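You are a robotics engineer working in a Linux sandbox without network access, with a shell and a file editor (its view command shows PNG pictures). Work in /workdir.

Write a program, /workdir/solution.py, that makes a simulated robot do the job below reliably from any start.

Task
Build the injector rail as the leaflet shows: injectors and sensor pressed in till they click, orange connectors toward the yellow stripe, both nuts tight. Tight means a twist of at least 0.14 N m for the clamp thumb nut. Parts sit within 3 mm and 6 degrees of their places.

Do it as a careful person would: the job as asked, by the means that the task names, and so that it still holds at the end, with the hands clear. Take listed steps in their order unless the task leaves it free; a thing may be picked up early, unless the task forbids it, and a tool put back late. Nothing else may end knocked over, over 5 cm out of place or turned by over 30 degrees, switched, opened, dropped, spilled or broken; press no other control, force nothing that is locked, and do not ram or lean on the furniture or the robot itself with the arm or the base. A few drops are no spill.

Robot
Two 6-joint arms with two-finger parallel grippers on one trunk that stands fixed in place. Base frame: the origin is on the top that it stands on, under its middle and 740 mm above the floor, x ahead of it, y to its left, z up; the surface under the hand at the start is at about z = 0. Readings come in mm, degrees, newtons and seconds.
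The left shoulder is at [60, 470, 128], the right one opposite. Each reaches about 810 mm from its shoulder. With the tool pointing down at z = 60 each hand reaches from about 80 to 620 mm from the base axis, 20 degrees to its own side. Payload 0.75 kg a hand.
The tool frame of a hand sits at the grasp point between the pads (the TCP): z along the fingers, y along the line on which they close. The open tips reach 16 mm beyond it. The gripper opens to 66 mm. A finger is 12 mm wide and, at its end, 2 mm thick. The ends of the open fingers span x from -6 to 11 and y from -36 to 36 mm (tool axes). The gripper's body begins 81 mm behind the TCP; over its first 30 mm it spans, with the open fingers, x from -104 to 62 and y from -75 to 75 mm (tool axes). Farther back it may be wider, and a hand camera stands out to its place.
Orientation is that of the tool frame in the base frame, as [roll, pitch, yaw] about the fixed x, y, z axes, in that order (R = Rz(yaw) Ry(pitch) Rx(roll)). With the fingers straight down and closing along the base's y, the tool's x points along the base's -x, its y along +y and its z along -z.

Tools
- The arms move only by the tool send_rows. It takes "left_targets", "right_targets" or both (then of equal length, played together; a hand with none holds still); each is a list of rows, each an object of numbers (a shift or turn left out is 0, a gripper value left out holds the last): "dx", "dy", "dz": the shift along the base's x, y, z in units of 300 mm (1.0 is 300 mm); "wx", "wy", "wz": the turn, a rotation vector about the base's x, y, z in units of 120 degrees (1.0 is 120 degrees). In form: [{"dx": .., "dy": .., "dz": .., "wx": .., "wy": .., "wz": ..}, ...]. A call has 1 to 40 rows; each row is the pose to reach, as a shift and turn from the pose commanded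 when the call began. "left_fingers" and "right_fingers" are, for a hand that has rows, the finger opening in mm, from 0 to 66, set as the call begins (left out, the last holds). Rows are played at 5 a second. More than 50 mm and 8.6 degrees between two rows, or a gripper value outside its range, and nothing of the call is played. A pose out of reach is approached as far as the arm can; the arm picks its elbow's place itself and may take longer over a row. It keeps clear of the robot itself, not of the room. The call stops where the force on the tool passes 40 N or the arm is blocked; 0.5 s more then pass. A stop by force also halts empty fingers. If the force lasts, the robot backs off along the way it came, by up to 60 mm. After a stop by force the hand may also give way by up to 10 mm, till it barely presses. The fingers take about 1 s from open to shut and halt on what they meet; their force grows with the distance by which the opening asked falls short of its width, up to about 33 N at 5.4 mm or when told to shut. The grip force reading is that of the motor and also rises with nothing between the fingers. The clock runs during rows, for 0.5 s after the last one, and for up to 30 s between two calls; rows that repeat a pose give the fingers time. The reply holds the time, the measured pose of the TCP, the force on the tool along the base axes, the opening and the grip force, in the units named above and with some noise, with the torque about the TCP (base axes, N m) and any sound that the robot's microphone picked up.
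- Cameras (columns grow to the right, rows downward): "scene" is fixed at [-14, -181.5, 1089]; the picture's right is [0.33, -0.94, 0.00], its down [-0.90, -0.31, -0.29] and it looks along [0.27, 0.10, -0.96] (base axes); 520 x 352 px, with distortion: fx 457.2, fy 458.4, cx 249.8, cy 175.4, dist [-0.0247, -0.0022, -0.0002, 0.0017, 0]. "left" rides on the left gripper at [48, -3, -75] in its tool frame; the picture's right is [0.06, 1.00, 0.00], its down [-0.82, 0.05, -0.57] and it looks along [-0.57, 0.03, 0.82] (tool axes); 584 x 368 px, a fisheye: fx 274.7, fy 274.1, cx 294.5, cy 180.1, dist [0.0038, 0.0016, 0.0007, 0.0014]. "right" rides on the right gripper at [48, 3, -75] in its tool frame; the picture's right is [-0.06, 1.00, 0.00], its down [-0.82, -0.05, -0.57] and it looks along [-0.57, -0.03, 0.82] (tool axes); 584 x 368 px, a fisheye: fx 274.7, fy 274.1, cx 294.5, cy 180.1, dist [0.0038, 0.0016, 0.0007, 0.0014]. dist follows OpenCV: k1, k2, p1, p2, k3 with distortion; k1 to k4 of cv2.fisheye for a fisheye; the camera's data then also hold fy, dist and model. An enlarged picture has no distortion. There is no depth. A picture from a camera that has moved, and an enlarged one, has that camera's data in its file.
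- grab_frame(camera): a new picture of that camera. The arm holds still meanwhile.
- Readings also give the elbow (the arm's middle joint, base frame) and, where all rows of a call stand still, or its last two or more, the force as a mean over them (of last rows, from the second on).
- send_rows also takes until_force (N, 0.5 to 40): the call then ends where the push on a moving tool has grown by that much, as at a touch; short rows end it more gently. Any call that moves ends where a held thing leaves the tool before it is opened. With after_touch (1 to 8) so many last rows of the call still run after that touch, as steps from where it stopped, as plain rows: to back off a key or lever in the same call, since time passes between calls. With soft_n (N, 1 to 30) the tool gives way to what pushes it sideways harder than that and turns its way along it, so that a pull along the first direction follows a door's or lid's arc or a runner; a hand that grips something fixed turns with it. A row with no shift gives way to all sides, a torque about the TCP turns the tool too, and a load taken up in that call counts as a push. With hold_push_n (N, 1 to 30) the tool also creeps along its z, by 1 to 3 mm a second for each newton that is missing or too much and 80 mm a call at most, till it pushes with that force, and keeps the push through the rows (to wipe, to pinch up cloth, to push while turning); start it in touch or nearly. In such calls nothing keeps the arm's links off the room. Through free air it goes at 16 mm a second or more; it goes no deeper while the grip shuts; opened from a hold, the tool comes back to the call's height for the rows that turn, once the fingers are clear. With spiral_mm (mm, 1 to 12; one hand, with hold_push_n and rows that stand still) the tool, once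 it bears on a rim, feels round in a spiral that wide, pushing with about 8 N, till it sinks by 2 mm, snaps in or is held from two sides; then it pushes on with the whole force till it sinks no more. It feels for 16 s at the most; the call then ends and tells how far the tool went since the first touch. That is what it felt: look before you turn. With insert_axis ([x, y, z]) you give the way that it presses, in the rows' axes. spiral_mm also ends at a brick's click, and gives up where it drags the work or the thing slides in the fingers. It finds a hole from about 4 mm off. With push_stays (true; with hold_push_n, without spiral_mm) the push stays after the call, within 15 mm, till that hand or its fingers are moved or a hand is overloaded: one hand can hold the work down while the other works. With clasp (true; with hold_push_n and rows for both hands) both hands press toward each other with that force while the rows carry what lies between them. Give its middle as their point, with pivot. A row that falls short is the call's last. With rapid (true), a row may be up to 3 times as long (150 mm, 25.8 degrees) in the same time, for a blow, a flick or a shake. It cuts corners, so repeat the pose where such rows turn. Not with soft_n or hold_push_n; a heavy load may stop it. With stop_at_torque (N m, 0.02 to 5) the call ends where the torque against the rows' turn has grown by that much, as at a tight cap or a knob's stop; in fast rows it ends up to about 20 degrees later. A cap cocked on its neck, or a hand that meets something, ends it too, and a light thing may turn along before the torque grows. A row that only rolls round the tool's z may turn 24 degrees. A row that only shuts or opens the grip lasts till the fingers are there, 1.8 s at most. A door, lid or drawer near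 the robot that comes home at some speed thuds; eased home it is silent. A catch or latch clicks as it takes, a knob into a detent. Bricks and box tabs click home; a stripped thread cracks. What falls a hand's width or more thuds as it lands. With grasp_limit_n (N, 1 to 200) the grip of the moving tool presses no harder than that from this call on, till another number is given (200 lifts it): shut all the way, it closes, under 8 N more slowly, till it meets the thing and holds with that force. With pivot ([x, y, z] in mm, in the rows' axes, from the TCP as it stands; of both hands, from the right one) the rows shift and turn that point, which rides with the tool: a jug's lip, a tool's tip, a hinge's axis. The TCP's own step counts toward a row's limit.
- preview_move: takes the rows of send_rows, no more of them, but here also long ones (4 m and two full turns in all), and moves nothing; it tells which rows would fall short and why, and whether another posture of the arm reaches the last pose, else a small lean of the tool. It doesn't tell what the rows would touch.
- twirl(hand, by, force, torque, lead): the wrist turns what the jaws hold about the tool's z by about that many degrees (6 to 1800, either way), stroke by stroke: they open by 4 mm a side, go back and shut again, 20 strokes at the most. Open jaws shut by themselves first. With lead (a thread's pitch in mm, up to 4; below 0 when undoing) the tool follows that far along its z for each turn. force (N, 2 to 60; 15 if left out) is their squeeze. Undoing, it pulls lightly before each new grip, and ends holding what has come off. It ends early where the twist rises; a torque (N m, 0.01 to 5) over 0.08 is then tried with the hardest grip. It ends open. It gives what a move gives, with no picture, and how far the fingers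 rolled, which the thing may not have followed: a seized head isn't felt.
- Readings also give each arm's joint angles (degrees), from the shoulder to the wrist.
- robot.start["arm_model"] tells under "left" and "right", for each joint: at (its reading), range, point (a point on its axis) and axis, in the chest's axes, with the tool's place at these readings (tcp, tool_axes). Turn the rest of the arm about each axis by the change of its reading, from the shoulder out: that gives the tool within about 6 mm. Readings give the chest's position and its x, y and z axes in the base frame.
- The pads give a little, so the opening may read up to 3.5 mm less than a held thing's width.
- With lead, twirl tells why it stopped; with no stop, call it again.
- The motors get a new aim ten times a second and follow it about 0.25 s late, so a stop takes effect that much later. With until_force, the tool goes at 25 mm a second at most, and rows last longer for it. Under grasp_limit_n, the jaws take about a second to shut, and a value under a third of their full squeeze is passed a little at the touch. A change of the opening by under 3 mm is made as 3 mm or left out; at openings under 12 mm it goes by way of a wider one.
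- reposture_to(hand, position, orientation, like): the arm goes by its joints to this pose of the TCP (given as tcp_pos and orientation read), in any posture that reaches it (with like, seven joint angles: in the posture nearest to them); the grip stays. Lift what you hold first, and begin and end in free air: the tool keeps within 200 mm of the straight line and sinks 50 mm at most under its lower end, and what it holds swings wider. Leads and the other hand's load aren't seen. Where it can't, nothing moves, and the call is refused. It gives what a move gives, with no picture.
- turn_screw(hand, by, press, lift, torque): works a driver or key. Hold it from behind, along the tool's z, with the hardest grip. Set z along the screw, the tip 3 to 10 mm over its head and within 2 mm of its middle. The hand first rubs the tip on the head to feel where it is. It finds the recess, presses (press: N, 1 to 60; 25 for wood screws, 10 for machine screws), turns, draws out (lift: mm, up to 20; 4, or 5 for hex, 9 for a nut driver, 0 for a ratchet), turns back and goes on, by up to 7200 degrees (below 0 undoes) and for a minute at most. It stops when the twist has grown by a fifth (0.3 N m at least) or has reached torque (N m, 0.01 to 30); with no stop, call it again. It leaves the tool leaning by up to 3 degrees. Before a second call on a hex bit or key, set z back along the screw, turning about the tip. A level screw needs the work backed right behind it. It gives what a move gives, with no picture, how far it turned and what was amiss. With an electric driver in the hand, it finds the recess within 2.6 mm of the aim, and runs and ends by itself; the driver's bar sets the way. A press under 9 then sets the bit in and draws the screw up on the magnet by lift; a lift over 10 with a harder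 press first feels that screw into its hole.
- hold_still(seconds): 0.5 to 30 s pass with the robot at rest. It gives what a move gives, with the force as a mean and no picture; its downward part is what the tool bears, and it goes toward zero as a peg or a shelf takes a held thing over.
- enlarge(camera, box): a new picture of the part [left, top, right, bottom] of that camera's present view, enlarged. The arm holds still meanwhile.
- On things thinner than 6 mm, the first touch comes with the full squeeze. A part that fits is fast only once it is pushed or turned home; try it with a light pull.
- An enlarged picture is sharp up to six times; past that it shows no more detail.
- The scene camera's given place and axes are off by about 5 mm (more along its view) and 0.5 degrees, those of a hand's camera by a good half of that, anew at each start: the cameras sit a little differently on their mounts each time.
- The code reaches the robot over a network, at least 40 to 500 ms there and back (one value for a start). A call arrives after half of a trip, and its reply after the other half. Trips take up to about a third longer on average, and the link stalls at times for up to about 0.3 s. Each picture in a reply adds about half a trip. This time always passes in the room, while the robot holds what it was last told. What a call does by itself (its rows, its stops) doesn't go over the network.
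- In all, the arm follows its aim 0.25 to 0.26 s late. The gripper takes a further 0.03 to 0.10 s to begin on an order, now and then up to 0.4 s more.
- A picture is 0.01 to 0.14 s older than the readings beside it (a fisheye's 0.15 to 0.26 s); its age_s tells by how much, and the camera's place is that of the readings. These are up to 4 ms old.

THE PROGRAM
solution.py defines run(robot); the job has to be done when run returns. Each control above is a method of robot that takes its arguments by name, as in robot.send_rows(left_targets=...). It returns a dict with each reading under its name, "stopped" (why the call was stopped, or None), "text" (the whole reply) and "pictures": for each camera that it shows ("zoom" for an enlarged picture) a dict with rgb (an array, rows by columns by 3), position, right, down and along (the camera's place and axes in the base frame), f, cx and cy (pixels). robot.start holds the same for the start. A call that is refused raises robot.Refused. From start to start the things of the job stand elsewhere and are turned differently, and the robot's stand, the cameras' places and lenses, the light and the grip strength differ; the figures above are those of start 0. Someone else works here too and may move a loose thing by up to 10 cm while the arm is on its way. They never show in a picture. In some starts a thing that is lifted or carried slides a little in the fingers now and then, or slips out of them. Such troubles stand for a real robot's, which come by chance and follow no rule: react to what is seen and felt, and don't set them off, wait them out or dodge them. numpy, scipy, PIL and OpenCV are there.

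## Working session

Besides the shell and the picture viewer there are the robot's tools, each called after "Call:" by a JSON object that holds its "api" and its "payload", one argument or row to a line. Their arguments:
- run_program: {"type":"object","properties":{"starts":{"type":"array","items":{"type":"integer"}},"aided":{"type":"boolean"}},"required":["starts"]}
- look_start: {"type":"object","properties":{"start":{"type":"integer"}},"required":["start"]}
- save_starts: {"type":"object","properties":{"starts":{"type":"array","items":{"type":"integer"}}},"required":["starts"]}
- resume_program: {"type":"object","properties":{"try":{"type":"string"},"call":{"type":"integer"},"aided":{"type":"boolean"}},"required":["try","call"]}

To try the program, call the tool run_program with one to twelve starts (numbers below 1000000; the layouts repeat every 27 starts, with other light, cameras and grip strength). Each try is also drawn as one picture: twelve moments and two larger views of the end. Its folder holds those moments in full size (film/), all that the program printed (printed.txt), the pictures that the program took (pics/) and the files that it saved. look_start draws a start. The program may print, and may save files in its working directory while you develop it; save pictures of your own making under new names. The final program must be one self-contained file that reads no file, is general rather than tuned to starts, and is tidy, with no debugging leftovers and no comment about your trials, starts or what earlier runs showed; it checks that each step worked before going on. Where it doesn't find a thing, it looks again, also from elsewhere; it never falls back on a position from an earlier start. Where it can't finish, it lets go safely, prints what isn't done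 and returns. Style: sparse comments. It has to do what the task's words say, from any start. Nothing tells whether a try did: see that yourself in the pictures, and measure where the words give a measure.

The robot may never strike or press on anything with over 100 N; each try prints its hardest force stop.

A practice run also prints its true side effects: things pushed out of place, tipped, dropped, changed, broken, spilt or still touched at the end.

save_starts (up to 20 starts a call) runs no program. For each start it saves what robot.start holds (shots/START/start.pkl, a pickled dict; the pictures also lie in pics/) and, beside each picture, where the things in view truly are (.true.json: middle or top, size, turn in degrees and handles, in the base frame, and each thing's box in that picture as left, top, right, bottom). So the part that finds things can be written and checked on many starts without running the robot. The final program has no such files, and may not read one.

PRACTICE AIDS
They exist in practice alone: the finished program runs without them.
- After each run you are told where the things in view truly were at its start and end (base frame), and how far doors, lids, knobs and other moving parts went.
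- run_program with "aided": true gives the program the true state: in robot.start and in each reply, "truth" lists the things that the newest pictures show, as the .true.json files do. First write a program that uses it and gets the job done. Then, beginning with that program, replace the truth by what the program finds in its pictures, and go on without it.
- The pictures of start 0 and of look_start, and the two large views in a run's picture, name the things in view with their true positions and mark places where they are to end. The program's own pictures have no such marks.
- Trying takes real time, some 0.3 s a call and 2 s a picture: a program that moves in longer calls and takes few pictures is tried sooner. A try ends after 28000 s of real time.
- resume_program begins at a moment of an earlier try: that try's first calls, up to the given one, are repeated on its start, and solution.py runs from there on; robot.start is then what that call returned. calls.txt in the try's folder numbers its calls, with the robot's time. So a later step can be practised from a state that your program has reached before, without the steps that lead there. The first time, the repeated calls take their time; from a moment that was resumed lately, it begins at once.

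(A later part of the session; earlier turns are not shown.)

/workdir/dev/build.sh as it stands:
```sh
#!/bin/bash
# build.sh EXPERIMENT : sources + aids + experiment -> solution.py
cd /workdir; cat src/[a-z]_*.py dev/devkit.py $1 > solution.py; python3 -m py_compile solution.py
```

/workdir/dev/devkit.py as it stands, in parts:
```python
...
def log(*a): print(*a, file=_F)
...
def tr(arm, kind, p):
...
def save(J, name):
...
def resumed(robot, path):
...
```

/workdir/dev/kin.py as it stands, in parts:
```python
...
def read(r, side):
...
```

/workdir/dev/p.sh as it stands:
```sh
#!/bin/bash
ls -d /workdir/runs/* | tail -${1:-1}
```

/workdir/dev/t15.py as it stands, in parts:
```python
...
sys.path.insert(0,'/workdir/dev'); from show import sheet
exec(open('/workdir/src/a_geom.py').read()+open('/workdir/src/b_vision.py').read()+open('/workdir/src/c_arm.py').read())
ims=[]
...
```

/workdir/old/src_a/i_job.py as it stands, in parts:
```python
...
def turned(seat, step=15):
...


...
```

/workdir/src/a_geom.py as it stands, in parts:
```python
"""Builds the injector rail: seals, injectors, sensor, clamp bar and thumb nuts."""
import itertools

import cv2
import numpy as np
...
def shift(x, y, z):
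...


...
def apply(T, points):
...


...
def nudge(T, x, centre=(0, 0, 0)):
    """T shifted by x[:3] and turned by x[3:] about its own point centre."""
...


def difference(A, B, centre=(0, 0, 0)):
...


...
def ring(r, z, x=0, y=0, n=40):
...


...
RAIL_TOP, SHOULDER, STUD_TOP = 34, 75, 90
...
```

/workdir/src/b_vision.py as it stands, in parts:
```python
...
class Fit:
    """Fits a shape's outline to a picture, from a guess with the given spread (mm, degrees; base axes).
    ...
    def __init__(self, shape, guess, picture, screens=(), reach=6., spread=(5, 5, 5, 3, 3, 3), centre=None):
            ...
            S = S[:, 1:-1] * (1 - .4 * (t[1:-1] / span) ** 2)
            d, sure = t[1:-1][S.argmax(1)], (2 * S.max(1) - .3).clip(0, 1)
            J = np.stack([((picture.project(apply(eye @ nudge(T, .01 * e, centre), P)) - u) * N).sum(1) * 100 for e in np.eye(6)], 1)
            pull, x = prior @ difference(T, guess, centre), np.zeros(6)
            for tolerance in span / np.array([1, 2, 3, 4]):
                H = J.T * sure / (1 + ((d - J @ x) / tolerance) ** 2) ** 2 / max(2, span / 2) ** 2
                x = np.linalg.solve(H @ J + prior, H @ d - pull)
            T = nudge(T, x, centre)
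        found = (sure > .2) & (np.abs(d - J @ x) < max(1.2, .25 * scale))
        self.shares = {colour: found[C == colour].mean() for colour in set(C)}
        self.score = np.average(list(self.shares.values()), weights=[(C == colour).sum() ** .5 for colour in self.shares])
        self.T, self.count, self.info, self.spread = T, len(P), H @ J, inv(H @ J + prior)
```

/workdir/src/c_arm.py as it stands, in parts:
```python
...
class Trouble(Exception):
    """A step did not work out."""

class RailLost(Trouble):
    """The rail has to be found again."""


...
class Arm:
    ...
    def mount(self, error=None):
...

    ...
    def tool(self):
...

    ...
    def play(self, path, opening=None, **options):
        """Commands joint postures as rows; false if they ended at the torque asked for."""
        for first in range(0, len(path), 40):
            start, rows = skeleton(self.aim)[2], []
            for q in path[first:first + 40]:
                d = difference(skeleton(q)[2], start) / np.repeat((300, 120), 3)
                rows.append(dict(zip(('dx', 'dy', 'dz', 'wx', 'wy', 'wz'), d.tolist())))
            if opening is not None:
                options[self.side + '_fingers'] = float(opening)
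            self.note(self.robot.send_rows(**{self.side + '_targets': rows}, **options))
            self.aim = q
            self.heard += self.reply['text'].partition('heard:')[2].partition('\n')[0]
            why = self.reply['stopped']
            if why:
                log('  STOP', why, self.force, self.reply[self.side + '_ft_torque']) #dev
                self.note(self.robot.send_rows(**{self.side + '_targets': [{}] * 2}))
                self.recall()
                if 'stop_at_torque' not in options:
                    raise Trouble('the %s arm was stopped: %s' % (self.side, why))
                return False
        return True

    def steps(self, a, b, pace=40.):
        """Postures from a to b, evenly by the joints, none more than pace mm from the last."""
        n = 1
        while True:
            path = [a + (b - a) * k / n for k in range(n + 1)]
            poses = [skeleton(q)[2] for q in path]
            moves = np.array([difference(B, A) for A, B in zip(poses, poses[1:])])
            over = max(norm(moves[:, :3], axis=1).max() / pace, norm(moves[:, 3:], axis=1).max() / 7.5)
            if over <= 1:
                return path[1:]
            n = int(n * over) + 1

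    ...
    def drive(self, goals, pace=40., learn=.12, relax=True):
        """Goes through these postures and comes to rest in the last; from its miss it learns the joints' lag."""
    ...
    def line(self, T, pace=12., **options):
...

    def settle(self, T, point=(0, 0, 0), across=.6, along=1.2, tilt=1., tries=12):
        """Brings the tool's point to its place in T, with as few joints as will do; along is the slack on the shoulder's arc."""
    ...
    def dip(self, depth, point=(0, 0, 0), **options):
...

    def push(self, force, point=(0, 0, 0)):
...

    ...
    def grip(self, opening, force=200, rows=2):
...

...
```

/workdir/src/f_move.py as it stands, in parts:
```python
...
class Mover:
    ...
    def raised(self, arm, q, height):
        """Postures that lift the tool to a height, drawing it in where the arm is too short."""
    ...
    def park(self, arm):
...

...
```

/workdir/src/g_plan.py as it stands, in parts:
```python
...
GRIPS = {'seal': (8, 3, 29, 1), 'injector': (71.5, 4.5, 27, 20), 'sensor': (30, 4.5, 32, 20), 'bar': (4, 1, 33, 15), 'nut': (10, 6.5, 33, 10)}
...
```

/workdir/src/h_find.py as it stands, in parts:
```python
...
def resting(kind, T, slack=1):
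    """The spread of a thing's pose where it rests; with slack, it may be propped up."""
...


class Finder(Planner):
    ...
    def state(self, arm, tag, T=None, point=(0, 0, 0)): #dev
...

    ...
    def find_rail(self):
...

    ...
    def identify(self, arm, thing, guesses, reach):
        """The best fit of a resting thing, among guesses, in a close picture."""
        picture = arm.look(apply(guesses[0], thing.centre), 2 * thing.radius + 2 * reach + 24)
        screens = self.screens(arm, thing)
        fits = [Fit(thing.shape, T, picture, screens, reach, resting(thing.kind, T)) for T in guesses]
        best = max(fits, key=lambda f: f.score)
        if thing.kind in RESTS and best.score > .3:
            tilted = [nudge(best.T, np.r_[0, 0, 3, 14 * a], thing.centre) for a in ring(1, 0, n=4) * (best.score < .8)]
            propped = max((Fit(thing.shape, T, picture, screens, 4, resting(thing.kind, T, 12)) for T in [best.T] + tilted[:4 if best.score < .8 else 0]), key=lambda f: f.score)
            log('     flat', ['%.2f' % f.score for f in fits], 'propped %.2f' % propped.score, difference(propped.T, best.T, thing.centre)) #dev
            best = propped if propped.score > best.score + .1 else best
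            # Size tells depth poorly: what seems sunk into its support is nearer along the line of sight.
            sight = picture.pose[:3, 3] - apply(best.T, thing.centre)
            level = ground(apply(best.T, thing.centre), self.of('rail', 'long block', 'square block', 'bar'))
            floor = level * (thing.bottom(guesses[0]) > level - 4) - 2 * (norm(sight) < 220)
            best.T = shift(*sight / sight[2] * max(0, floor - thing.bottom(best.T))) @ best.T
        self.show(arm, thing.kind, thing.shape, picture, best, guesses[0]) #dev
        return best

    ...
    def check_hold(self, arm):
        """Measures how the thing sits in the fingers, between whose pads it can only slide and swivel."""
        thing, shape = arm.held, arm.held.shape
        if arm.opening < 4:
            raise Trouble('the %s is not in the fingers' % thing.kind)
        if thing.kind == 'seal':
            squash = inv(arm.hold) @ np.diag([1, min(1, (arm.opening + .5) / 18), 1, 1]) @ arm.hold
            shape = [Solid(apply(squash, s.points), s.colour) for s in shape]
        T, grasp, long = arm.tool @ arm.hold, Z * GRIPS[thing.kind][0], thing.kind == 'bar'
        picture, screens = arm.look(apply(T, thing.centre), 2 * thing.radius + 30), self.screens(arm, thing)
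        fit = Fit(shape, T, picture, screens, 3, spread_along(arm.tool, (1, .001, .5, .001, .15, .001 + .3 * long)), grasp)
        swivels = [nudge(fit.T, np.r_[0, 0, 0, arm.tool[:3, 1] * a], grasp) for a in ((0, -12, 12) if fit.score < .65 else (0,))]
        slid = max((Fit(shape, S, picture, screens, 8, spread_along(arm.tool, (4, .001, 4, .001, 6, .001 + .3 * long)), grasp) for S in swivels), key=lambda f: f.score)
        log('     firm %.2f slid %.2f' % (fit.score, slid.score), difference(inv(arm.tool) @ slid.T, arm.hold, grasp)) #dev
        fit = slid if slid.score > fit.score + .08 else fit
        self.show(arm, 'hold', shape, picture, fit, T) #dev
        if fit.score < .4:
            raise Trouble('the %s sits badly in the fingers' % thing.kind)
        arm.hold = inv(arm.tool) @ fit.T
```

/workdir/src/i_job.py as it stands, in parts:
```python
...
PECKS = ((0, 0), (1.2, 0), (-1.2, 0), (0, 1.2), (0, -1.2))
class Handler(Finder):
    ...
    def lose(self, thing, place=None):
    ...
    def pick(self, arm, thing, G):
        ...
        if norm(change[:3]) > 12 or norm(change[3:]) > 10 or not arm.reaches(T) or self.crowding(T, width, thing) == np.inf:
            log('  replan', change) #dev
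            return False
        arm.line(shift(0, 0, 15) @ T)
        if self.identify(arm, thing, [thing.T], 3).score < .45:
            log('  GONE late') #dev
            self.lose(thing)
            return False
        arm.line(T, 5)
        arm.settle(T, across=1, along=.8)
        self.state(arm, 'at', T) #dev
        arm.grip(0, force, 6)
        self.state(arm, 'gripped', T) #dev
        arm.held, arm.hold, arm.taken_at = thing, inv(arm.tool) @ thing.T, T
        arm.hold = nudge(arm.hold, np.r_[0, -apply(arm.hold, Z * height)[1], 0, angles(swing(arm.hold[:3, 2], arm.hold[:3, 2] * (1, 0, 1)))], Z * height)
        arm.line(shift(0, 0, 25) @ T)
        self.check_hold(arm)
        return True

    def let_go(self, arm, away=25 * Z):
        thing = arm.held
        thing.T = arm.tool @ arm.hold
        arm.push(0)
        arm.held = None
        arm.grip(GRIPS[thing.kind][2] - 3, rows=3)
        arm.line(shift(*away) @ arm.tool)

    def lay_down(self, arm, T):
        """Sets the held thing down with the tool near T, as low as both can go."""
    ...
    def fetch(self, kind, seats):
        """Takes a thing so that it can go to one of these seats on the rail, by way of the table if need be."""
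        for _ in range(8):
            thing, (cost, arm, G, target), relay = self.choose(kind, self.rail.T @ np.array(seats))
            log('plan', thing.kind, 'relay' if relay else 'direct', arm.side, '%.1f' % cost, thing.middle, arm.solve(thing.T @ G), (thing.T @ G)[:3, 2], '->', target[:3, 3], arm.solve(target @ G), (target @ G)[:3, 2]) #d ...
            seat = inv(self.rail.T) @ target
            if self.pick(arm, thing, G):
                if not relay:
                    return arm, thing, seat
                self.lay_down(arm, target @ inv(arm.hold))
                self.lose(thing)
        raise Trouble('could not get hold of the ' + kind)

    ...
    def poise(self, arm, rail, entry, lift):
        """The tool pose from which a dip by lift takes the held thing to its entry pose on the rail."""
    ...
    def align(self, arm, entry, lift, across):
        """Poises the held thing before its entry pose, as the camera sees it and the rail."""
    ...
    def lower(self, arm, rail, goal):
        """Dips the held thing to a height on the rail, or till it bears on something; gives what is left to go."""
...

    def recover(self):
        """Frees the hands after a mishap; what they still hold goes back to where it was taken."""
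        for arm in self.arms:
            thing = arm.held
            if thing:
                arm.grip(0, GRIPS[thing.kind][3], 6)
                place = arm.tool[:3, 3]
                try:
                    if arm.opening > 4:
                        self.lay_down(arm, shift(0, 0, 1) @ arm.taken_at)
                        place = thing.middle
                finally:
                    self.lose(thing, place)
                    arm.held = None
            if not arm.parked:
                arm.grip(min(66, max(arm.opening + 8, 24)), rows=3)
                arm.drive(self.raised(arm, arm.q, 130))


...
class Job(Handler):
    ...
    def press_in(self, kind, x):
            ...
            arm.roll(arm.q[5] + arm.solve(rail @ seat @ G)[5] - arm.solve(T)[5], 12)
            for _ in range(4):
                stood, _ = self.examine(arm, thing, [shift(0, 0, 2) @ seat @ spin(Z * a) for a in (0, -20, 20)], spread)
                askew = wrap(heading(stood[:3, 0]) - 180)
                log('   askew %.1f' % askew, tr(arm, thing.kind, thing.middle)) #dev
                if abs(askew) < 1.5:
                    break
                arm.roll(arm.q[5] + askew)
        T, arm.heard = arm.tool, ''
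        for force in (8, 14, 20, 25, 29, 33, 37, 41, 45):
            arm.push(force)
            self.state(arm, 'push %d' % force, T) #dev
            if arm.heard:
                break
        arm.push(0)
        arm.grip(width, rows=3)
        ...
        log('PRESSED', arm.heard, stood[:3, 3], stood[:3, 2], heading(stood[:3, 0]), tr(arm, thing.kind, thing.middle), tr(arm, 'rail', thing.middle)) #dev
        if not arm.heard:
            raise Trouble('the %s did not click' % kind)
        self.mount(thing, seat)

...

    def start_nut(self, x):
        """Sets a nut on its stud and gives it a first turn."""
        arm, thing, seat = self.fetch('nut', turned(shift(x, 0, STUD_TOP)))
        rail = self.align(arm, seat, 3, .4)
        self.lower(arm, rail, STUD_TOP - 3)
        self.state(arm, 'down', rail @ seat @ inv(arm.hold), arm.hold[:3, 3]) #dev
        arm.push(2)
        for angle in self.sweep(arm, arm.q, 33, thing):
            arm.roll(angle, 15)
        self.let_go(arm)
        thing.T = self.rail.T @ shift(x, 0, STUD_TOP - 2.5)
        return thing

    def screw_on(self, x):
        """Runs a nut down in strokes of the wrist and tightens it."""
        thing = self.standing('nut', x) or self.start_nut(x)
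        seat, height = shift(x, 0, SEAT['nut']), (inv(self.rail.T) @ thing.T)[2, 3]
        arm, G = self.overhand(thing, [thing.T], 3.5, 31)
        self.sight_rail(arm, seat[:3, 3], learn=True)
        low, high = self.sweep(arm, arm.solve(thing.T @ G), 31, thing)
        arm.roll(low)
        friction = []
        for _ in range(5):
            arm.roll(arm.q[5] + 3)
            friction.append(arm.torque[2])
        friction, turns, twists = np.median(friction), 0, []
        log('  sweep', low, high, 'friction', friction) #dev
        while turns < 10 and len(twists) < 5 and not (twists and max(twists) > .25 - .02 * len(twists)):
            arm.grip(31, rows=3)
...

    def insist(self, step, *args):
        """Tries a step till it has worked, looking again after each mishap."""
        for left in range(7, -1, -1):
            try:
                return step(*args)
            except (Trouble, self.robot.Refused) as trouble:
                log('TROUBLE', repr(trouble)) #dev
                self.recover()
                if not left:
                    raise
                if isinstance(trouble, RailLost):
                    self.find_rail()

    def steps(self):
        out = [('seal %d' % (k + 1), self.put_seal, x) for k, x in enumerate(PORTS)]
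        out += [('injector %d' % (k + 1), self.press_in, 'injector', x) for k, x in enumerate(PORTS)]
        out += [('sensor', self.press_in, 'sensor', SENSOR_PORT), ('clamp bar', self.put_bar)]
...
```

```bash
cd /workdir; cat > dev/ed.py <<'E'
def sub(path, a, b, n=1):
    path = '/workdir/src/' + path
    s = open(path).read(); assert s.count(a) == n, (path, a, s.count(a)); open(path, 'w').write(s.replace(a, b))
def between_marks(path, a, b, new):
    path = '/workdir/src/' + path
    s = open(path).read(); assert s.count(a) == 1, (a, s.count(a)); i = s.index(a); j = s.index(b, i + 1) if b else len(s)
    open(path, 'w').write(s[:i] + new + s[j:])
E
cd dev; python3 - <<'E'
from ed import *
sub('b_vision.py', "< max(1.2, .25 * scale))", "< max(1.2, .25 * scale, picture.f / 650))")
between_marks('h_find.py', "            tilted = [nudge(best.T", "            # Size tells", """            for tilts, enough in (([0 * Z], .9), (ring(14, 0, n=4), .8)):
                if best.score < enough:
                    tilted = [nudge(best.T, np.r_[0, 0, norm(a) / 5, a], thing.centre) for a in tilts]
                    propped = max((Fit(thing.shape, T, picture, screens, 4, resting(thing.kind, T, 12)) for T in tilted), key=lambda f: f.score)
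                    log('     flat', ['%.2f' % f.score for f in fits], 'propped %.2f' % propped.score, difference(propped.T, best.T, thing.centre)) #dev
                    best = propped if propped.score > best.score + .1 else best
""")
sub('h_find.py', "T, grasp, long = arm.tool @ arm.hold, Z * GRIPS[thing.kind][0], thing.kind == 'bar'", "T, grasp = arm.tool @ arm.hold, Z * GRIPS[thing.kind][0]")
sub('h_find.py', "(1, .001, .5, .001, .15, .001 + .3 * long)", "(1, .3, .5, .15, .15, .2)")
sub('h_find.py', "(4, .001, 4, .001, 6, .001 + .3 * long)", "(4, .3, 4, .15, 6, .2)")
sub('c_arm.py', """class RailLost""", """class Stopped(Trouble):
    \"\"\"The robot broke a move off.\"\"\"


class RailLost""")
sub('c_arm.py', "raise Trouble('the %s arm was stopped", "raise Stopped('the %s arm was stopped")
sub('a_geom.py', "import itertools\n", "import itertools\nfrom contextlib import suppress\n")
sub('i_job.py', """                self.lay_down(arm, target @ inv(arm.hold))
                self.lose(thing)
""", """                self.lay_down(arm, target @ inv(arm.hold))
                thing.T = target
""")
between_marks('i_job.py', "    def recover(self):", "# -----", '''    def recover(self):
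        """Frees the hands after a mishap; what they still hold goes back to where it was taken."""
        for arm in self.arms:
            thing, place = arm.held, arm.tool[:3, 3]
            if thing:
                with suppress(Trouble):
                    arm.grip(0, GRIPS[thing.kind][3], 6)
                    if arm.opening > 4:
                        self.lay_down(arm, shift(0, 0, 1) @ arm.taken_at)
                        place = thing.middle
                self.lose(thing, place)
                arm.held = None
            if not arm.parked:
                arm.grip(min(66, max(arm.opening + 8, 24)), rows=3)
                arm.drive(self.raised(arm, arm.q, 130))


''')
between_marks('i_job.py', "    def start_nut(self, x):", "    def screw_on", '''    def start_nut(self, x):
        """Sets a nut on its stud. A touch beside the hole tells the stud's height; in place, the nut sinks below that."""
        arm, thing, seat = self.fetch('nut', turned(shift(x, 0, STUD_TOP)))
        arm.grip(0, 200, 3)
        side = (seat @ inv(arm.hold))[:3, 1]
        rail = self.align(arm, shift(*2.5 * side) @ seat, 3, .5)
        over = self.lower(arm, rail, STUD_TOP - 4.5) - 4.5
        log('   over', over, tr(arm, 'nut', (rail @ seat)[:3, 3])) #dev
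        if abs(over) > 3.3:
            raise Trouble('the nut misses the stud')
        sight = apply(inv(arm.tool), apply(arm.tool, arm.hold[:3, 3])) - arm.mount()[:3, 3]
        sight = arm.tool[:3, :3] @ sight
        rail = shift(*sight / sight[2] * over) @ rail
        for across, along in PECKS:
            arm.dip(-3.5, arm.hold[:3, 3])
            arm.settle(self.poise(arm, rail, shift(*.7 * (across * np.cross(side, Z) + along * side)) @ seat, 3), arm.hold[:3, 3], .3, 1.2, 1)
            self.state(arm, 'peck', rail @ seat @ inv(arm.hold), arm.hold[:3, 3]) #dev
            left = self.lower(arm, rail, STUD_TOP - 4.5)
            log('   left', left, tr(arm, 'nut', (rail @ seat)[:3, 3]), tr(arm, 'rail', thing.middle)) #dev
            if left < 3.5:
                break
        else:
            raise Trouble('the nut does not go onto the stud')
        self.let_go(arm)
        thing.T = self.rail.T @ shift(x, 0, STUD_TOP - 2)
        return thing

''')
sub('i_job.py', """        sight = apply(inv(arm.tool), apply(arm.tool, arm.hold[:3, 3])) - arm.mount()[:3, 3]
        sight = arm.tool[:3, :3] @ sight
""", """        sight = arm.tool[:3, :3] @ (arm.hold - arm.mount())[:3, 3]
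""")
between_marks('i_job.py', "    def insist(self", "    def steps", '''    def insist(self, step, *args):
        """Tries a step till it has worked, looking again after each mishap."""
        mishap = None
        for _ in range(8):
            try:
                if mishap:
                    self.recover()
                if isinstance(mishap, RailLost):
                    self.find_rail()
                return step(*args)
            except (Trouble, self.robot.Refused) as trouble:
                log('TROUBLE', repr(trouble)) #dev
                mishap = trouble
        raise Trouble(mishap)

''')
sub('i_job.py', """        T, arm.heard = arm.tool, ''
        for force in (8, 14, 20, 25, 29, 33, 37, 41, 45):
            arm.push(force)
            self.state(arm, 'push %d' % force, T) #dev
            if arm.heard:
                break
""", """        T = arm.tool
        with suppress(Stopped):
            for force in (8, 14, 20, 25, 29, 33, 37, 41, 45, 49):
                if 'snap' not in arm.heard:
                    arm.push(force)
                    self.state(arm, 'push %d' % force, T) #dev
""")
sub('i_job.py', """        arm.line(T, 5)
        arm.settle(T, across=.5)
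        arm.grip(0, 200, 5)
""", """        arm.heard = ''
        arm.line(T, 5)
        arm.settle(T, across=.5)
        arm.grip(0, 200, 5)
""")
sub('i_job.py', "        if not arm.heard:\n", "        if 'snap' not in arm.heard:\n")
E
cat > x8.py <<'E'
def run(robot):
    J = resumed(robot, '/workdir/runs/041_start15/clampbar.pkl')
    try:
        for name, step, *args in J.steps()[-2:]:
            log('=====', name); J.insist(step, *args); save(J, name.replace(' ', ''))
        log('DONE')
    except Exception:
        import traceback; log(traceback.format_exc())
    for a in J.arms: J.park(a)
E
./build.sh dev/x8.py
```

```text
(no output)
```

Call:
{"api": "resume_program", "payload": {
  "try": "041_start15",
  "call": 560,
  "aided": true
}}

```text
start 15: the program ran to its end; ended at 1834 s after 578 calls; force stops 0; side effects: ir nut0 is still touched; picture: runs/046_start15/film.png
truly, at the start (base frame, mm): injector rail body middle [280.0, -42.0, 45.0], turned -90.0 degrees; injector seal middle [89.0, 207.0, 6.0], turned 158.0 degrees; injector seal middle [400.0, 319.0, 6.0], turned 29.0 degrees; injector seal middle [194.0, 39.0, 6.0], turned 57.0 degrees; injector seal middle [379.0, 84.0, 6.0], turned -118.0 degrees; clamp bar middle [236.0, -240.0, 4.0], turned -5.0 degrees; gas injector middle [221.0, 241.0, 10.0], turned 170.0 degrees; gas injector middle [375.0, -25.0, 10.0], turned -164.0 degrees; gas injector middle [476.0, 249.0, 10.0], turned -163.0 degrees; gas injector middle [177.0, -76.0, 10.0], turned -24.0 degrees; clamp thumb nut middle [466.0, -371.0, 8.0], turned 101.0 degrees; clamp thumb nut middle [174.0, -148.0, 8.0], turned -41.0 degrees; pressure sensor middle [87.0, -228.0, 11.0], turned 112.0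 degrees; injector block middle [315.0, 250.0, 16.0], turned -90.0 degrees; leaflet middle [529.0, -125.0, 133.0], turned -88.0 degrees; sensor block middle [360.0, -360.0, 10.0], turned -90.0 degrees
truly, at the end (base frame, mm): injector rail body middle [275.0, -40.0, 45.0], turned -88.0 degrees; injector seal middle [277.0, -88.0, 35.0], turned 138.0 degrees; clamp bar middle [275.0, -29.0, 79.0], turned 92.0 degrees; gas injector middle [267.0, -8.0, 53.0], turned -88.0 degrees; gas injector middle [269.0, -88.0, 53.0], turned -87.0 degrees; gas injector middle [265.0, 32.0, 53.0], turned -87.0 degrees; gas injector middle [268.0, -48.0, 53.0], turned -86.0 degrees; clamp thumb nut middle [260.0, 472.0, 248.0], turned -124.0 degrees; clamp thumb nut middle [271.0, 66.0, 91.0], turned 53.0 degrees; pressure sensor middle [279.0, -156.0, 43.0], turned -82.0 degrees; sensor block middle [360.0, -360.0, 10.0], turned -90.0 degrees; injector block middle [315.0, 250.0, 16.0], turned -90.0 degrees
```

```bash
cd /workdir; cat $(dev/p.sh)/out.txt | grep -v "firm\|flat" | cut -c1-200 | head -150
```

```text
===== thumb nut 1
plan nut relay right 3.0 [ 467.81 -375.25    8.  ] [  2.05  24.22 101.9   27.81  60.1   67.9 ] [-0.06  0.4  -0.91] -> [145.   0.   0.] [75.23 47.89 58.55 11.79 94.64 28.59] [-0.29 -0.29 -0.91]
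  #1 nut 0.98 114 [-0.06 -0.71 -1.52 -0.48  3.74  0.02] lit 1.0 brass 1.0
  replan [-0.55 -0.78 -1.5  -0.48  3.74  0.02]
plan nut relay right 0.0 [ 177.49 -149.11    8.  ] [ 70.49  10.42 119.79   0.07  49.85  94.7 ] [ 0. -0. -1.] -> [145.   0.   0.] [80.3  31.9  84.4   0.11 63.75 79.82] [ 0.  0. -1.]
  #2 nut 0.81 141 [ 0.44 -1.39 -0.29  0.09  0.02 -0.  ] lit 1.0 brass 0.7
  #3 nut 0.88 194 [ 0.43  0.17 -0.59  0.01  0.12  0.  ] lit 1.0 brass 0.8
  t919 at [ 0.49  0.01 -0.25 -0.16  0.4   0.16] F [-1.2 -0.8 -1.4] open 32.7 0.0 
  t922 gripped [ 0.59  0.31  0.05 -0.16  0.4  -0.14] F [-0.4 -1.4  0.8] open 20.1 8.5 
  #4 hold 0.85 152 [ 0.77 -0.09 -0.49 -0.01 -0.   -0.  ] lit 1.0 brass 0.8
  t929 laid [ 0.53 -1.23  0.11 -0.18 -0.1  -0.28] F [-0.1  1.8 -1.3] open 20.1 8.2 
plan nut direct left 0.0 [145.   0.   8.] [-79.59  31.86  84.38   1.58  66.74 -80.57] [ 0.  0. -1.] -> [285.68  60.52  90.05] [-61.02  23.97  79.38   1.58  79.63  28.62] [ 0.  0. -1.]
  #5 nut 0.85 142 [-0.59 -0.6  -0.27  0.04  0.05  0.  ] lit 1.0 brass 0.8
  #6 nut 0.89 196 [ 0.21 -0.16 -0.21  0.03  0.18 -0.  ] lit 1.0 brass 0.8
  t958 at [-0.85 -0.1  -0.73 -0.34  0.71 -0.39] F [-1.2  3.7 -2.2] open 32.7 0.0 
  t961 gripped [-0.44 -0.31  0.19 -0.44  0.71 -0.29] F [0.  2.2 0.2] open 19.8 9.3 
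  #7 hold 0.88 137 [ 0.66  0.41 -0.33  0.01  0.01  0.  ] lit 1.0 brass 0.8
  #8 hold 0.89 129 [-0.07  0.08  0.26 -0.    0.   -0.  ] lit 1.0 brass 0.8
  #9 rail 0.82 422 [ 0.35 -0.33  0.09  0.11  0.02  0.12] red 0.8 lit 0.9 steel 0.9 brass 0.6 yellow 1.0 orange 0.4
  t971 align [ 0.27  0.94 10.85  0.36  0.08 -0.26] F [-0.2  0.2 -1.9] open 19.4 32.5 
  #10 rail 0.74 449 [-0.42 -0.08 -0.04  0.17  0.1   0.12] red 0.6 lit 0.8 steel 0.9 brass 0.5 yellow 1.0 orange 0.5
  t979 align [ 0.41  0.29 -0.08  0.17 -0.22 -0.21] F [ 2.6 -5.6  1. ] open 19.4 33.1 
  t982 lower 3.9  F [ 0.3 -0.7 -1.2] open 19.4 32.3 
  t984 lower 4.0  F [ 0.2  1.3 11.3] open 19.4 32.3 
   over -0.5219754645133321 ([283.0, 63.0, 98.0], -112.0, 0)
  t993 peck [ 0.35 -0.39  3.73 -0.15 -0.36  0.09] F [-0.4  0.5 -1.8] open 19.4 32.0 
  t996 lower 3.2  F [-0.6  0.3  0.7] open 19.4 32.4 
  t998 lower 3.3  F [-4.6  9.6  4.4] open 19.4 32.4 
   left 3.258072433432446 ([280.0, 64.0, 96.0], -111.0, 0) ([280.0, -43.0, 45.0], -90.0, 0)
  #11 rail 0.58 269 [-0.21 -0.43  2.58 -0.17  0.41  0.09] red 0.5 lit 0.3 black 0.2 steel 0.8 brass 0.2 yellow 1.0 orange 0.7
  sweep -165 165 friction 0.03
  #12 rail 0.58 181 [ 0.32 -0.23  0.03 -0.    0.36 -0.03] red 1.0 lit 0.3 black 0.0 steel 0.6 brass 0.5 yellow 1.0 orange 0.5
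  #13 set nut 0.90 191 [-1.21  0.31  0.22 -0.   -0.06 -0.  ] lit 1.0 brass 0.9
  t1030 centred 0.0 [-0.01 -0.09  0.22 -0.91  0.38  0.06] F [ 2.6 -3.7  0.8] open 30.4 0.1 
  #14 rail 0.55 201 [-0.45 -0.3  -0.05 -0.01  0.41  0.04] red 1.0 lit 0.2 black 0.0 steel 0.7 brass 0.4 yellow 1.0 orange 0.4
  #15 set nut 0.82 199 [-1.46  0.33  0.44 -0.01 -0.08  0.  ] lit 1.0 brass 0.7
  t1064 centred 0.9 [ 0.16  0.26  0.16 -1.22  0.8   0.02] F [ 0.2 -0.8 -0.8] open 31.5 0.0 
  #16 rail 0.54 201 [-1.31  0.36 -0.09  0.03  0.45  0.06] red 0.9 lit 0.3 black 0.0 steel 0.7 brass 0.4 yellow 1.0 orange 0.4
  #17 set nut 0.82 199 [-1.47  0.36  0.53 -0.   -0.1  -0.  ] lit 1.0 brass 0.7
  t1088 centred 1.8 [ 0.25 -0.12  0.1  -0.62 -0.32  0.04] F [ 3.4 -4.9  1.5] open 31.5 0.0 
  #18 rail 0.60 186 [-1.79  0.5  -0.02  0.02  0.43  0.3 ] red 0.8 lit 0.3 steel 0.7 brass 0.4 yellow 1.0 orange 0.5
  #19 set nut 0.83 199 [-1.52  0.37  0.42 -0.01 -0.06  0.  ] lit 1.0 brass 0.7
  t1115 centred 2.7 [-0.03  0.33 -0.6  -0.88  0.25 -0.06] F [-0.6 -0.7 -0.8] open 30.8 0.1 
  #20 rail 0.49 196 [-3.67  0.7  -0.21 -0.    0.34  0.38] red 0.6 lit 0.3 black 0.0 steel 0.7 brass 0.2 yellow 1.0 orange 0.5
  #21 rail 0.50 196 [-3.66  0.71 -0.2  -0.    0.35  0.36] red 0.6 lit 0.4 black 0.0 steel 0.7 brass 0.2 yellow 1.0 orange 0.5
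  #22 set nut 0.87 199 [-1.81  0.89  0.48 -0.01 -0.06 -0.  ] lit 1.0 brass 0.8
  t1144 centred 3.7 [-0.09 -0.    0.42 -0.26 -0.16 -0.03] F [ 2.7 -4.6  0.7] open 31.2 0.0 
  #23 rail 0.53 188 [-4.69  0.9  -0.43  0.07  0.26  0.2 ] red 0.4 lit 0.4 black 0.0 steel 0.6 brass 0.2 yellow 1.0 orange 0.6
  #24 set nut 0.87 199 [-1.98  1.17  0.7  -0.03 -0.04 -0.  ] lit 1.0 brass 0.8
  t1164 centred 4.6 [-0.03 -0.35  0.46 -0.37  0.29  0.03] F [ 3.3 -6.3  0.5] open 31.5 0.1 
  #25 rail 0.49 186 [-4.41  0.93 -0.07  0.01  0.21  0.13] red 0.3 lit 0.5 steel 0.5 brass 0.2 yellow 0.9 orange 0.6
  #26 rail 0.48 186 [-4.41  0.92 -0.08  0.01  0.19  0.12] red 0.3 lit 0.5 steel 0.5 brass 0.2 yellow 0.9 orange 0.6
  #27 set nut 0.12 195 [-2.02  0.57  0.04 -0.    0.    0.  ] lit 0.2 brass 0.1
TROUBLE Trouble('the nut is not where it was put')
  #29 nut 0.13 75 [-2.97  1.   -0.   -0.    0.    0.  ] lit 0.0 brass 0.2
  #32 nut 0.14 66 [-2.75 -2.39  0.    0.   -0.01  0.  ] lit 0.0 brass 0.2
  #34 nut 0.94 102 [-1.39 -2.14  0.    0.03  0.    0.  ] lit 1.0 brass 0.9
FOUND nut [279.06  61.89  91.05] [ 0. -0.  1.]
plan nut direct left 2.2 [279.06  61.89  91.05] [-61.65  23.49  81.53   1.59  78.   -15.75] [-0.  0. -1.] -> [285.96  60.36  90.05] [-60.99  24.04  79.27   1.58  79.68  43.55] [ 0.  0. -1.]
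  #35 nut 0.80 142 [ 0.74  0.98 -0.2   0.11  0.07 -0.  ] lit 1.0 brass 0.7
  #36 nut 0.88 194 [-0.29 -0.33 -0.17  0.09  0.1  -0.  ] lit 1.0 brass 0.8
  t1210 at [ 0.39  0.79  0.03  0.61  0.2  -0.01] F [-0.4 -2.   0.6] open 32.7 0.1 
  t1213 gripped [-0.63  0.09  0.14  0.54  0.27 -0.11] F [-1.6 -0.6 -0.3] open 21.3 8.1 
  STOP stopped in row 6 (left hand): the held thing left the tool; the commanded pose is now the measured one [ 1.1 -2.6  2.1] [0.15, 0.09, 0.0]
TROUBLE Stopped('the left arm was stopped: stopped in row 6 (left hand): the held thing left the tool; the commanded pose is now the measured one')
  #38 nut 0.14 74 [ 0.86  3.28 -0.    0.    0.    0.  ] lit 0.0 brass 0.2
  #39 nut 0.10 59 [-3.92 -2.2   0.01 -0.    0.    0.  ] lit 0.0 brass 0.2
  #40 nut 0.10 61 [-3.77  1.34 -0.   -0.    0.   -0.  ] lit 0.0 brass 0.2
  #41 nut 0.10 58 [-0.17  0.4  -0.    0.    0.    0.  ] lit 0.0 brass 0.2
  #44 nut 0.14 67 [-3.35 -2.14 -0.   -0.   -0.    0.  ] lit 0.0 brass 0.2
  #46 nut 0.20 69 [ 5.39 -3.36  0.    0.   -0.02  0.  ] lit 0.1 brass 0.3
TROUBLE Trouble('there is no way to carry the nut')
  #50 nut 0.87 75 [-0.05  0.03  0.   -0.   -0.   -0.  ] lit 1.0 brass 0.8
FOUND nut [ 468.06 -377.07    8.  ] [-0.  0.  1.]
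  #51 nut 0.17 50 [-4.19  1.75  0.01 -0.01  0.    0.  ] lit 0.2 brass 0.1
plan nut relay right 3.0 [ 468.06 -377.07    8.  ] [  1.86  24.66 101.13  27.33  61.15  66.37] [-0.07  0.4  -0.91] -> [145.   0.   0.] [75.23 47.9  58.54 11.78 94.65 28.58] [-0.29 -0.29 -0.91]
  #52 nut 0.95 113 [-0.54  1.23 -1.81 -0.04  1.4   0.  ] lit 1.0 brass 0.9
  #53 nut 0.89 195 [-0.62 -0.43 -0.01 -0.13 -0.05 -0.  ] lit 0.7 brass 1.0
  t1275 at [0.97 0.22 0.65 0.15 0.12 0.02] F [ 0.2  0.1 -0.7] open 33.1 0.0 
  t1278 gripped [0.77 0.02 0.55 0.05 0.1  0.12] F [2.9 0.1 0.1] open 21.7 8.3 
  #54 hold 0.94 157 [-0.05 -0.29 -0.86  0.01 -0.   -0.  ] lit 0.8 brass 1.0
  t1295 laid [ 0.47  0.36  0.28 -0.26 -0.05  0.15] F [ 1.2  3.3 -0.7] open 21.7 8.0 
plan nut direct left 0.0 [145.   0.   8.] [-79.59  31.88  84.36   1.58  66.76 144.41] [ 0.  0. -1.] -> [285.96  60.36  90.05] [-60.99  24.04  79.27   1.58  79.68  28.55] [ 0.  0. -1.]
  #55 nut 0.91 144 [ 0.15 -1.7   0.39 -0.05 -0.02  0.  ] lit 1.0 brass 0.9
  #56 nut 0.90 194 [-0.08  1.17 -0.77 -0.   -0.09 -0.  ] lit 1.0 brass 0.8
  t1326 at [ 0.45 -0.86  0.65  0.04  0.04  0.31] F [ 0.  -0.7  1.1] open 33.1 0.0 
  t1328 gripped [ 0.15 -1.16  0.76 -0.03  0.1   0.21] F [-0.9  3.1 -1. ] open 21.3 8.9 
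  #57 hold 0.81 178 [-0.85  0.45 -0.69 -0.01 -0.    0.  ] lit 0.9 brass 0.8
  #58 hold 0.88 162 [ 0.03 -0.09 -0.13  0.01 -0.    0.  ] lit 1.0 brass 0.8
  #59 rail 0.76 378 [-4.7   1.62  0.01  0.21  0.45  1.1 ] red 1.0 lit 0.8 steel 0.9 brass 0.2 yellow 0.9 orange 0.3
  t1340 align [ 5.79 -0.26  6.88  0.8  -0.38 -1.02] F [-2.   2.8 -3.1] open 20.9 31.8 
  #60 rail 0.77 398 [-4.82  1.75  0.04  0.15  0.19  1.19] red 1.0 lit 0.8 steel 0.9 brass 0.2 yellow 0.9 orange 0.3
  t1359 align [ 2.73 -0.31  5.47 -0.23 -0.04  0.05] F [ 4.6 -1.7 12.3] open 20.9 31.7 
  #61 rail 0.74 439 [-4.86  1.81  0.23  0.11  0.19  1.27] red 0.7 lit 0.8 steel 0.9 brass 0.3 yellow 1.0 orange 0.5
  t1377 align [ 1.21 -0.32  4.27 -0.61  0.65  0.31] F [0.8 4.5 5.8] open 20.9 31.7 
  #62 rail 0.73 444 [-5.06  1.62 -0.12  0.12  0.18  1.12] red 0.6 lit 0.8 steel 1.0 brass 0.4 yellow 1.0 orange 0.4
  t1396 align [ 0.16 -0.68  3.13 -0.2   0.19  0.14] F [1.2 1.7 4.6] open 20.9 31.8 
  #63 rail 0.65 442 [-4.74  1.79 -0.25  0.18  0.29  1.17] red 0.5 lit 0.9 steel 0.8 brass 0.3 yellow 1.0 orange 0.3
  t1412 align [-1.03 -0.56  2.74  0.24 -0.29 -0.14] F [ 1.9 -0.6  7.5] open 20.9 31.7 
  #64 rail 0.72 444 [-5.02  1.41 -0.25  0.1   0.27  1.19] red 0.6 lit 0.9 steel 1.0 brass 0.3 yellow 1.0 orange 0.4
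  t1429 align [-0.86 -0.86  2.19  0.11  0.21  0.06] F [ 2.  -1.8  7.6] open 20.9 32.0 
  t1449 lower 9.2  F [-0.7  3.6  7.7] open 20.9 31.9 
  t1451 lower 9.3  F [-5.5 12.4 17.4] open 20.9 32.2 
   over 4.792257468846685 ([277.0, 65.0, 107.0], 3.0, 0)
TROUBLE Trouble('the nut misses the stud')
  t1466 laid [-1.06 -1.46 -0.5   0.32  0.45  0.1 ] F [ 1.8 -3.5  1.6] open 21.3 11.3 
  #66 nut 0.93 69 [-3.35 -2.68  0.    0.01  0.   -0.  ] lit 0.9 brass 0.9
FOUND nut [279.41  61.35  91.05] [ 0. -0.  1.]
  #67 nut 0.05 66 [-1.11 -0.64 -0.    0.    0.    0.  ] lit 0.0 brass 0.1
plan nut direct left 2.2 [279.41  61.35  91.05] [-61.64  23.6   81.35   1.58  78.05 -24.88] [-0.  0. -1.] -> [285.96  60.36  90.05] [-60.99  24.04  79.27   1.58  79.68 133.55] [ 0.  0. -1.]
  #68 nut 0.85 143 [ 0.81  0.97 -0.29  0.06  0.09  0.  ] lit 1.0 brass 0.8
  #69 nut 0.83 197 [-0.03 -0.06 -0.09  0.06  0.14 -0.  ] lit 1.0 brass 0.7
  t1495 at [-0.29  0.14 -0.47  0.63 -0.09 -0.25] F [-2.3  4.7 -1.1] open 33.1 0.0 
  t1498 gripped [-0.58 -0.16 -0.36  0.55 -0.03 -0.15] F [-1.   2.3  0.7] open 19.8 8.6 
  STOP stopped in row 6 (left hand): the held thing left the tool; the commanded pose is now the measured one [ 1.8 -2.7  1.1] [0.17, 0.12, 0.02]
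TROUBLE Stopped('the left arm was stopped: stopped in row 6 (left hand): the held thing left the tool; the commanded pose is now the measured one')
  #71 nut 0.91 59 [-4.34  0.08  0.   -0.    0.   -0.  ] lit 1.0 brass 0.9
FOUND nut [141.73  -3.58   8.  ] [0. 0. 1.]
  #72 nut 0.07 62 [-3.68 -0.55  0.    0.    0.   -0.  ] lit 0.0 brass 0.1
  #73 nut 0.11 73 [-1.18  3.   -0.   -0.    0.   -0.  ] lit 0.0 brass 0.2
  #74 nut 0.15 61 [-3.47 -1.95  0.    0.    0.    0.  ] lit 0.2 brass 0.1
  #75 nut 0.22 74 [  13.97   44.39   78.9    -0.01    0.   -144.77] lit 0.3 brass 0.2
plan nut direct left 0.0 [141.73  -3.58   8.  ] [-80.04  32.4   83.44   1.58  67.16 142.61] [-0. -0. -1.] -> [285.96  60.36  90.05] [-60.99  24.04  79.27   1.58  79.68  28.55] [ 0.  0. -1.]
  #76 nut 0.89 142 [ 0.65  0.63 -0.38 -0.03 -0.02 -0.  ] lit 1.0 brass 0.8
  #77 nut 0.90 194 [-1.11 -0.3  -0.32 -0.02 -0.08  0.  ] lit 1.0 brass 0.9
  t1535 at [-0.01  0.12  0.46  0.83  0.08 -0.08] F [-1.   4.3 -1.3] open 32.7 0.1 
  t1538 gripped [-0.01  0.22  0.75  0.89  0.15 -0.18] F [-0.6  0.6  0.4] open 21.3 8.8 
  #78 hold 0.81 182 [ 0.17 -0.55 -0.35 -0.01 -0.    0.  ] lit 0.9 brass 0.8
  #79 hold 0.82 164 [ 0.02 -0.02  0.03  0.01 -0.01  0.  ] lit 1.0 brass 0.7
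  #80 rail 0.72 390 [-5.55  1.39 -0.17  0.15  0.47  1.34] red 0.9 lit 0.7 steel 1.0 brass 0.2 yellow 0.7 orange 0.5
  t1549 align [ 5.71 -0.59  6.27  0.79  0.04 -1.22] F [ 2.6 -5.  -0.2] open 20.9 31.2 
  #81 rail 0.60 436 [-5.49  1.25 -0.01  0.06  0.36  1.23] red 0.4 lit 0.8 steel 0.7 brass 0.2 yellow 0.9 orange 0.6
  t1568 align [-0.1  -1.3   6.    0.16 -1.27 -0.01] F [-0.3 -1.8  7. ] open 20.9 30.6 
  #82 rail 0.69 441 [-5.66  1.21 -0.17  0.09  0.25  1.35] red 0.5 lit 0.8 steel 1.0 brass 0.2 yellow 0.9 orange 0.4
  t1586 align [ 0.71 -0.91  4.83 -0.27 -0.7  -0.  ] F [ 0.  -0.9  7.2] open 20.9 30.9 
  #83 rail 0.71 440 [-5.67  0.74 -0.25  0.05  0.22  1.28] red 0.5 lit 0.8 steel 1.0 brass 0.4 yellow 0.9 orange 0.5
  t1605 align [ 0.24  0.43  4.11  0.25 -0.47 -0.13] F [-4.3  7.1  0.9] open 20.9 30.9 
  #84 rail 0.72 448 [-5.78  1.16 -0.23  0.12  0.19  1.42] red 0.7 lit 0.8 steel 0.9 brass 0.3 yellow 0.9 orange 0.5
  t1623 align [ 0.61 -0.87  2.03 -0.02  0.15 -0.05] F [ 0.7 -0.1  8.1] open 20.9 31.1 
  #85 rail 0.70 444 [-5.77  0.97 -0.39  0.07  0.23  1.33] red 0.5 lit 0.9 steel 0.9 brass 0.4 yellow 0.9 orange 0.4
  t1640 align [ 0.55 -0.36  2.03  0.33 -0.16  0.12] F [-1.7  1.5  3.5] open 20.9 31.8 
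  t1660 lower 9.5  F [-1.1  1.5 11.4] open 20.9 31.4 
  t1662 lower 9.6  F [-6.1 12.3 17. ] open 20.9 31.7 
   over 5.077940657100186 ([277.0, 65.0, 107.0], 3.0, 0)
TROUBLE Trouble('the nut misses the stud')
  t1677 laid [ 0.19 -0.38 -0.9   0.9   0.16  0.02] F [-2.2  8.3 -0.8] open 21.3 11.0 
  #87 nut 0.93 70 [-2.35  1.11  0.   -0.01  0.01  0.  ] lit 0.9 brass 0.9
FOUND nut [278.83  61.36  91.05] [0. 0. 1.]
  #88 nut 0.11 66 [ 5.76 -0.74  0.01  0.    0.    0.  ] lit 0.1 brass 0.1
plan nut direct left 2.2 [278.83  61.36  91.05] [-61.7   23.54  81.45   1.57  78.   -53.58] [-0. -0. -1.] -> [285.96  60.36  90.05] [ -60.99   24.04   79.27    1.58   79.68 -136.45] [ 0.  0. -1.]
```

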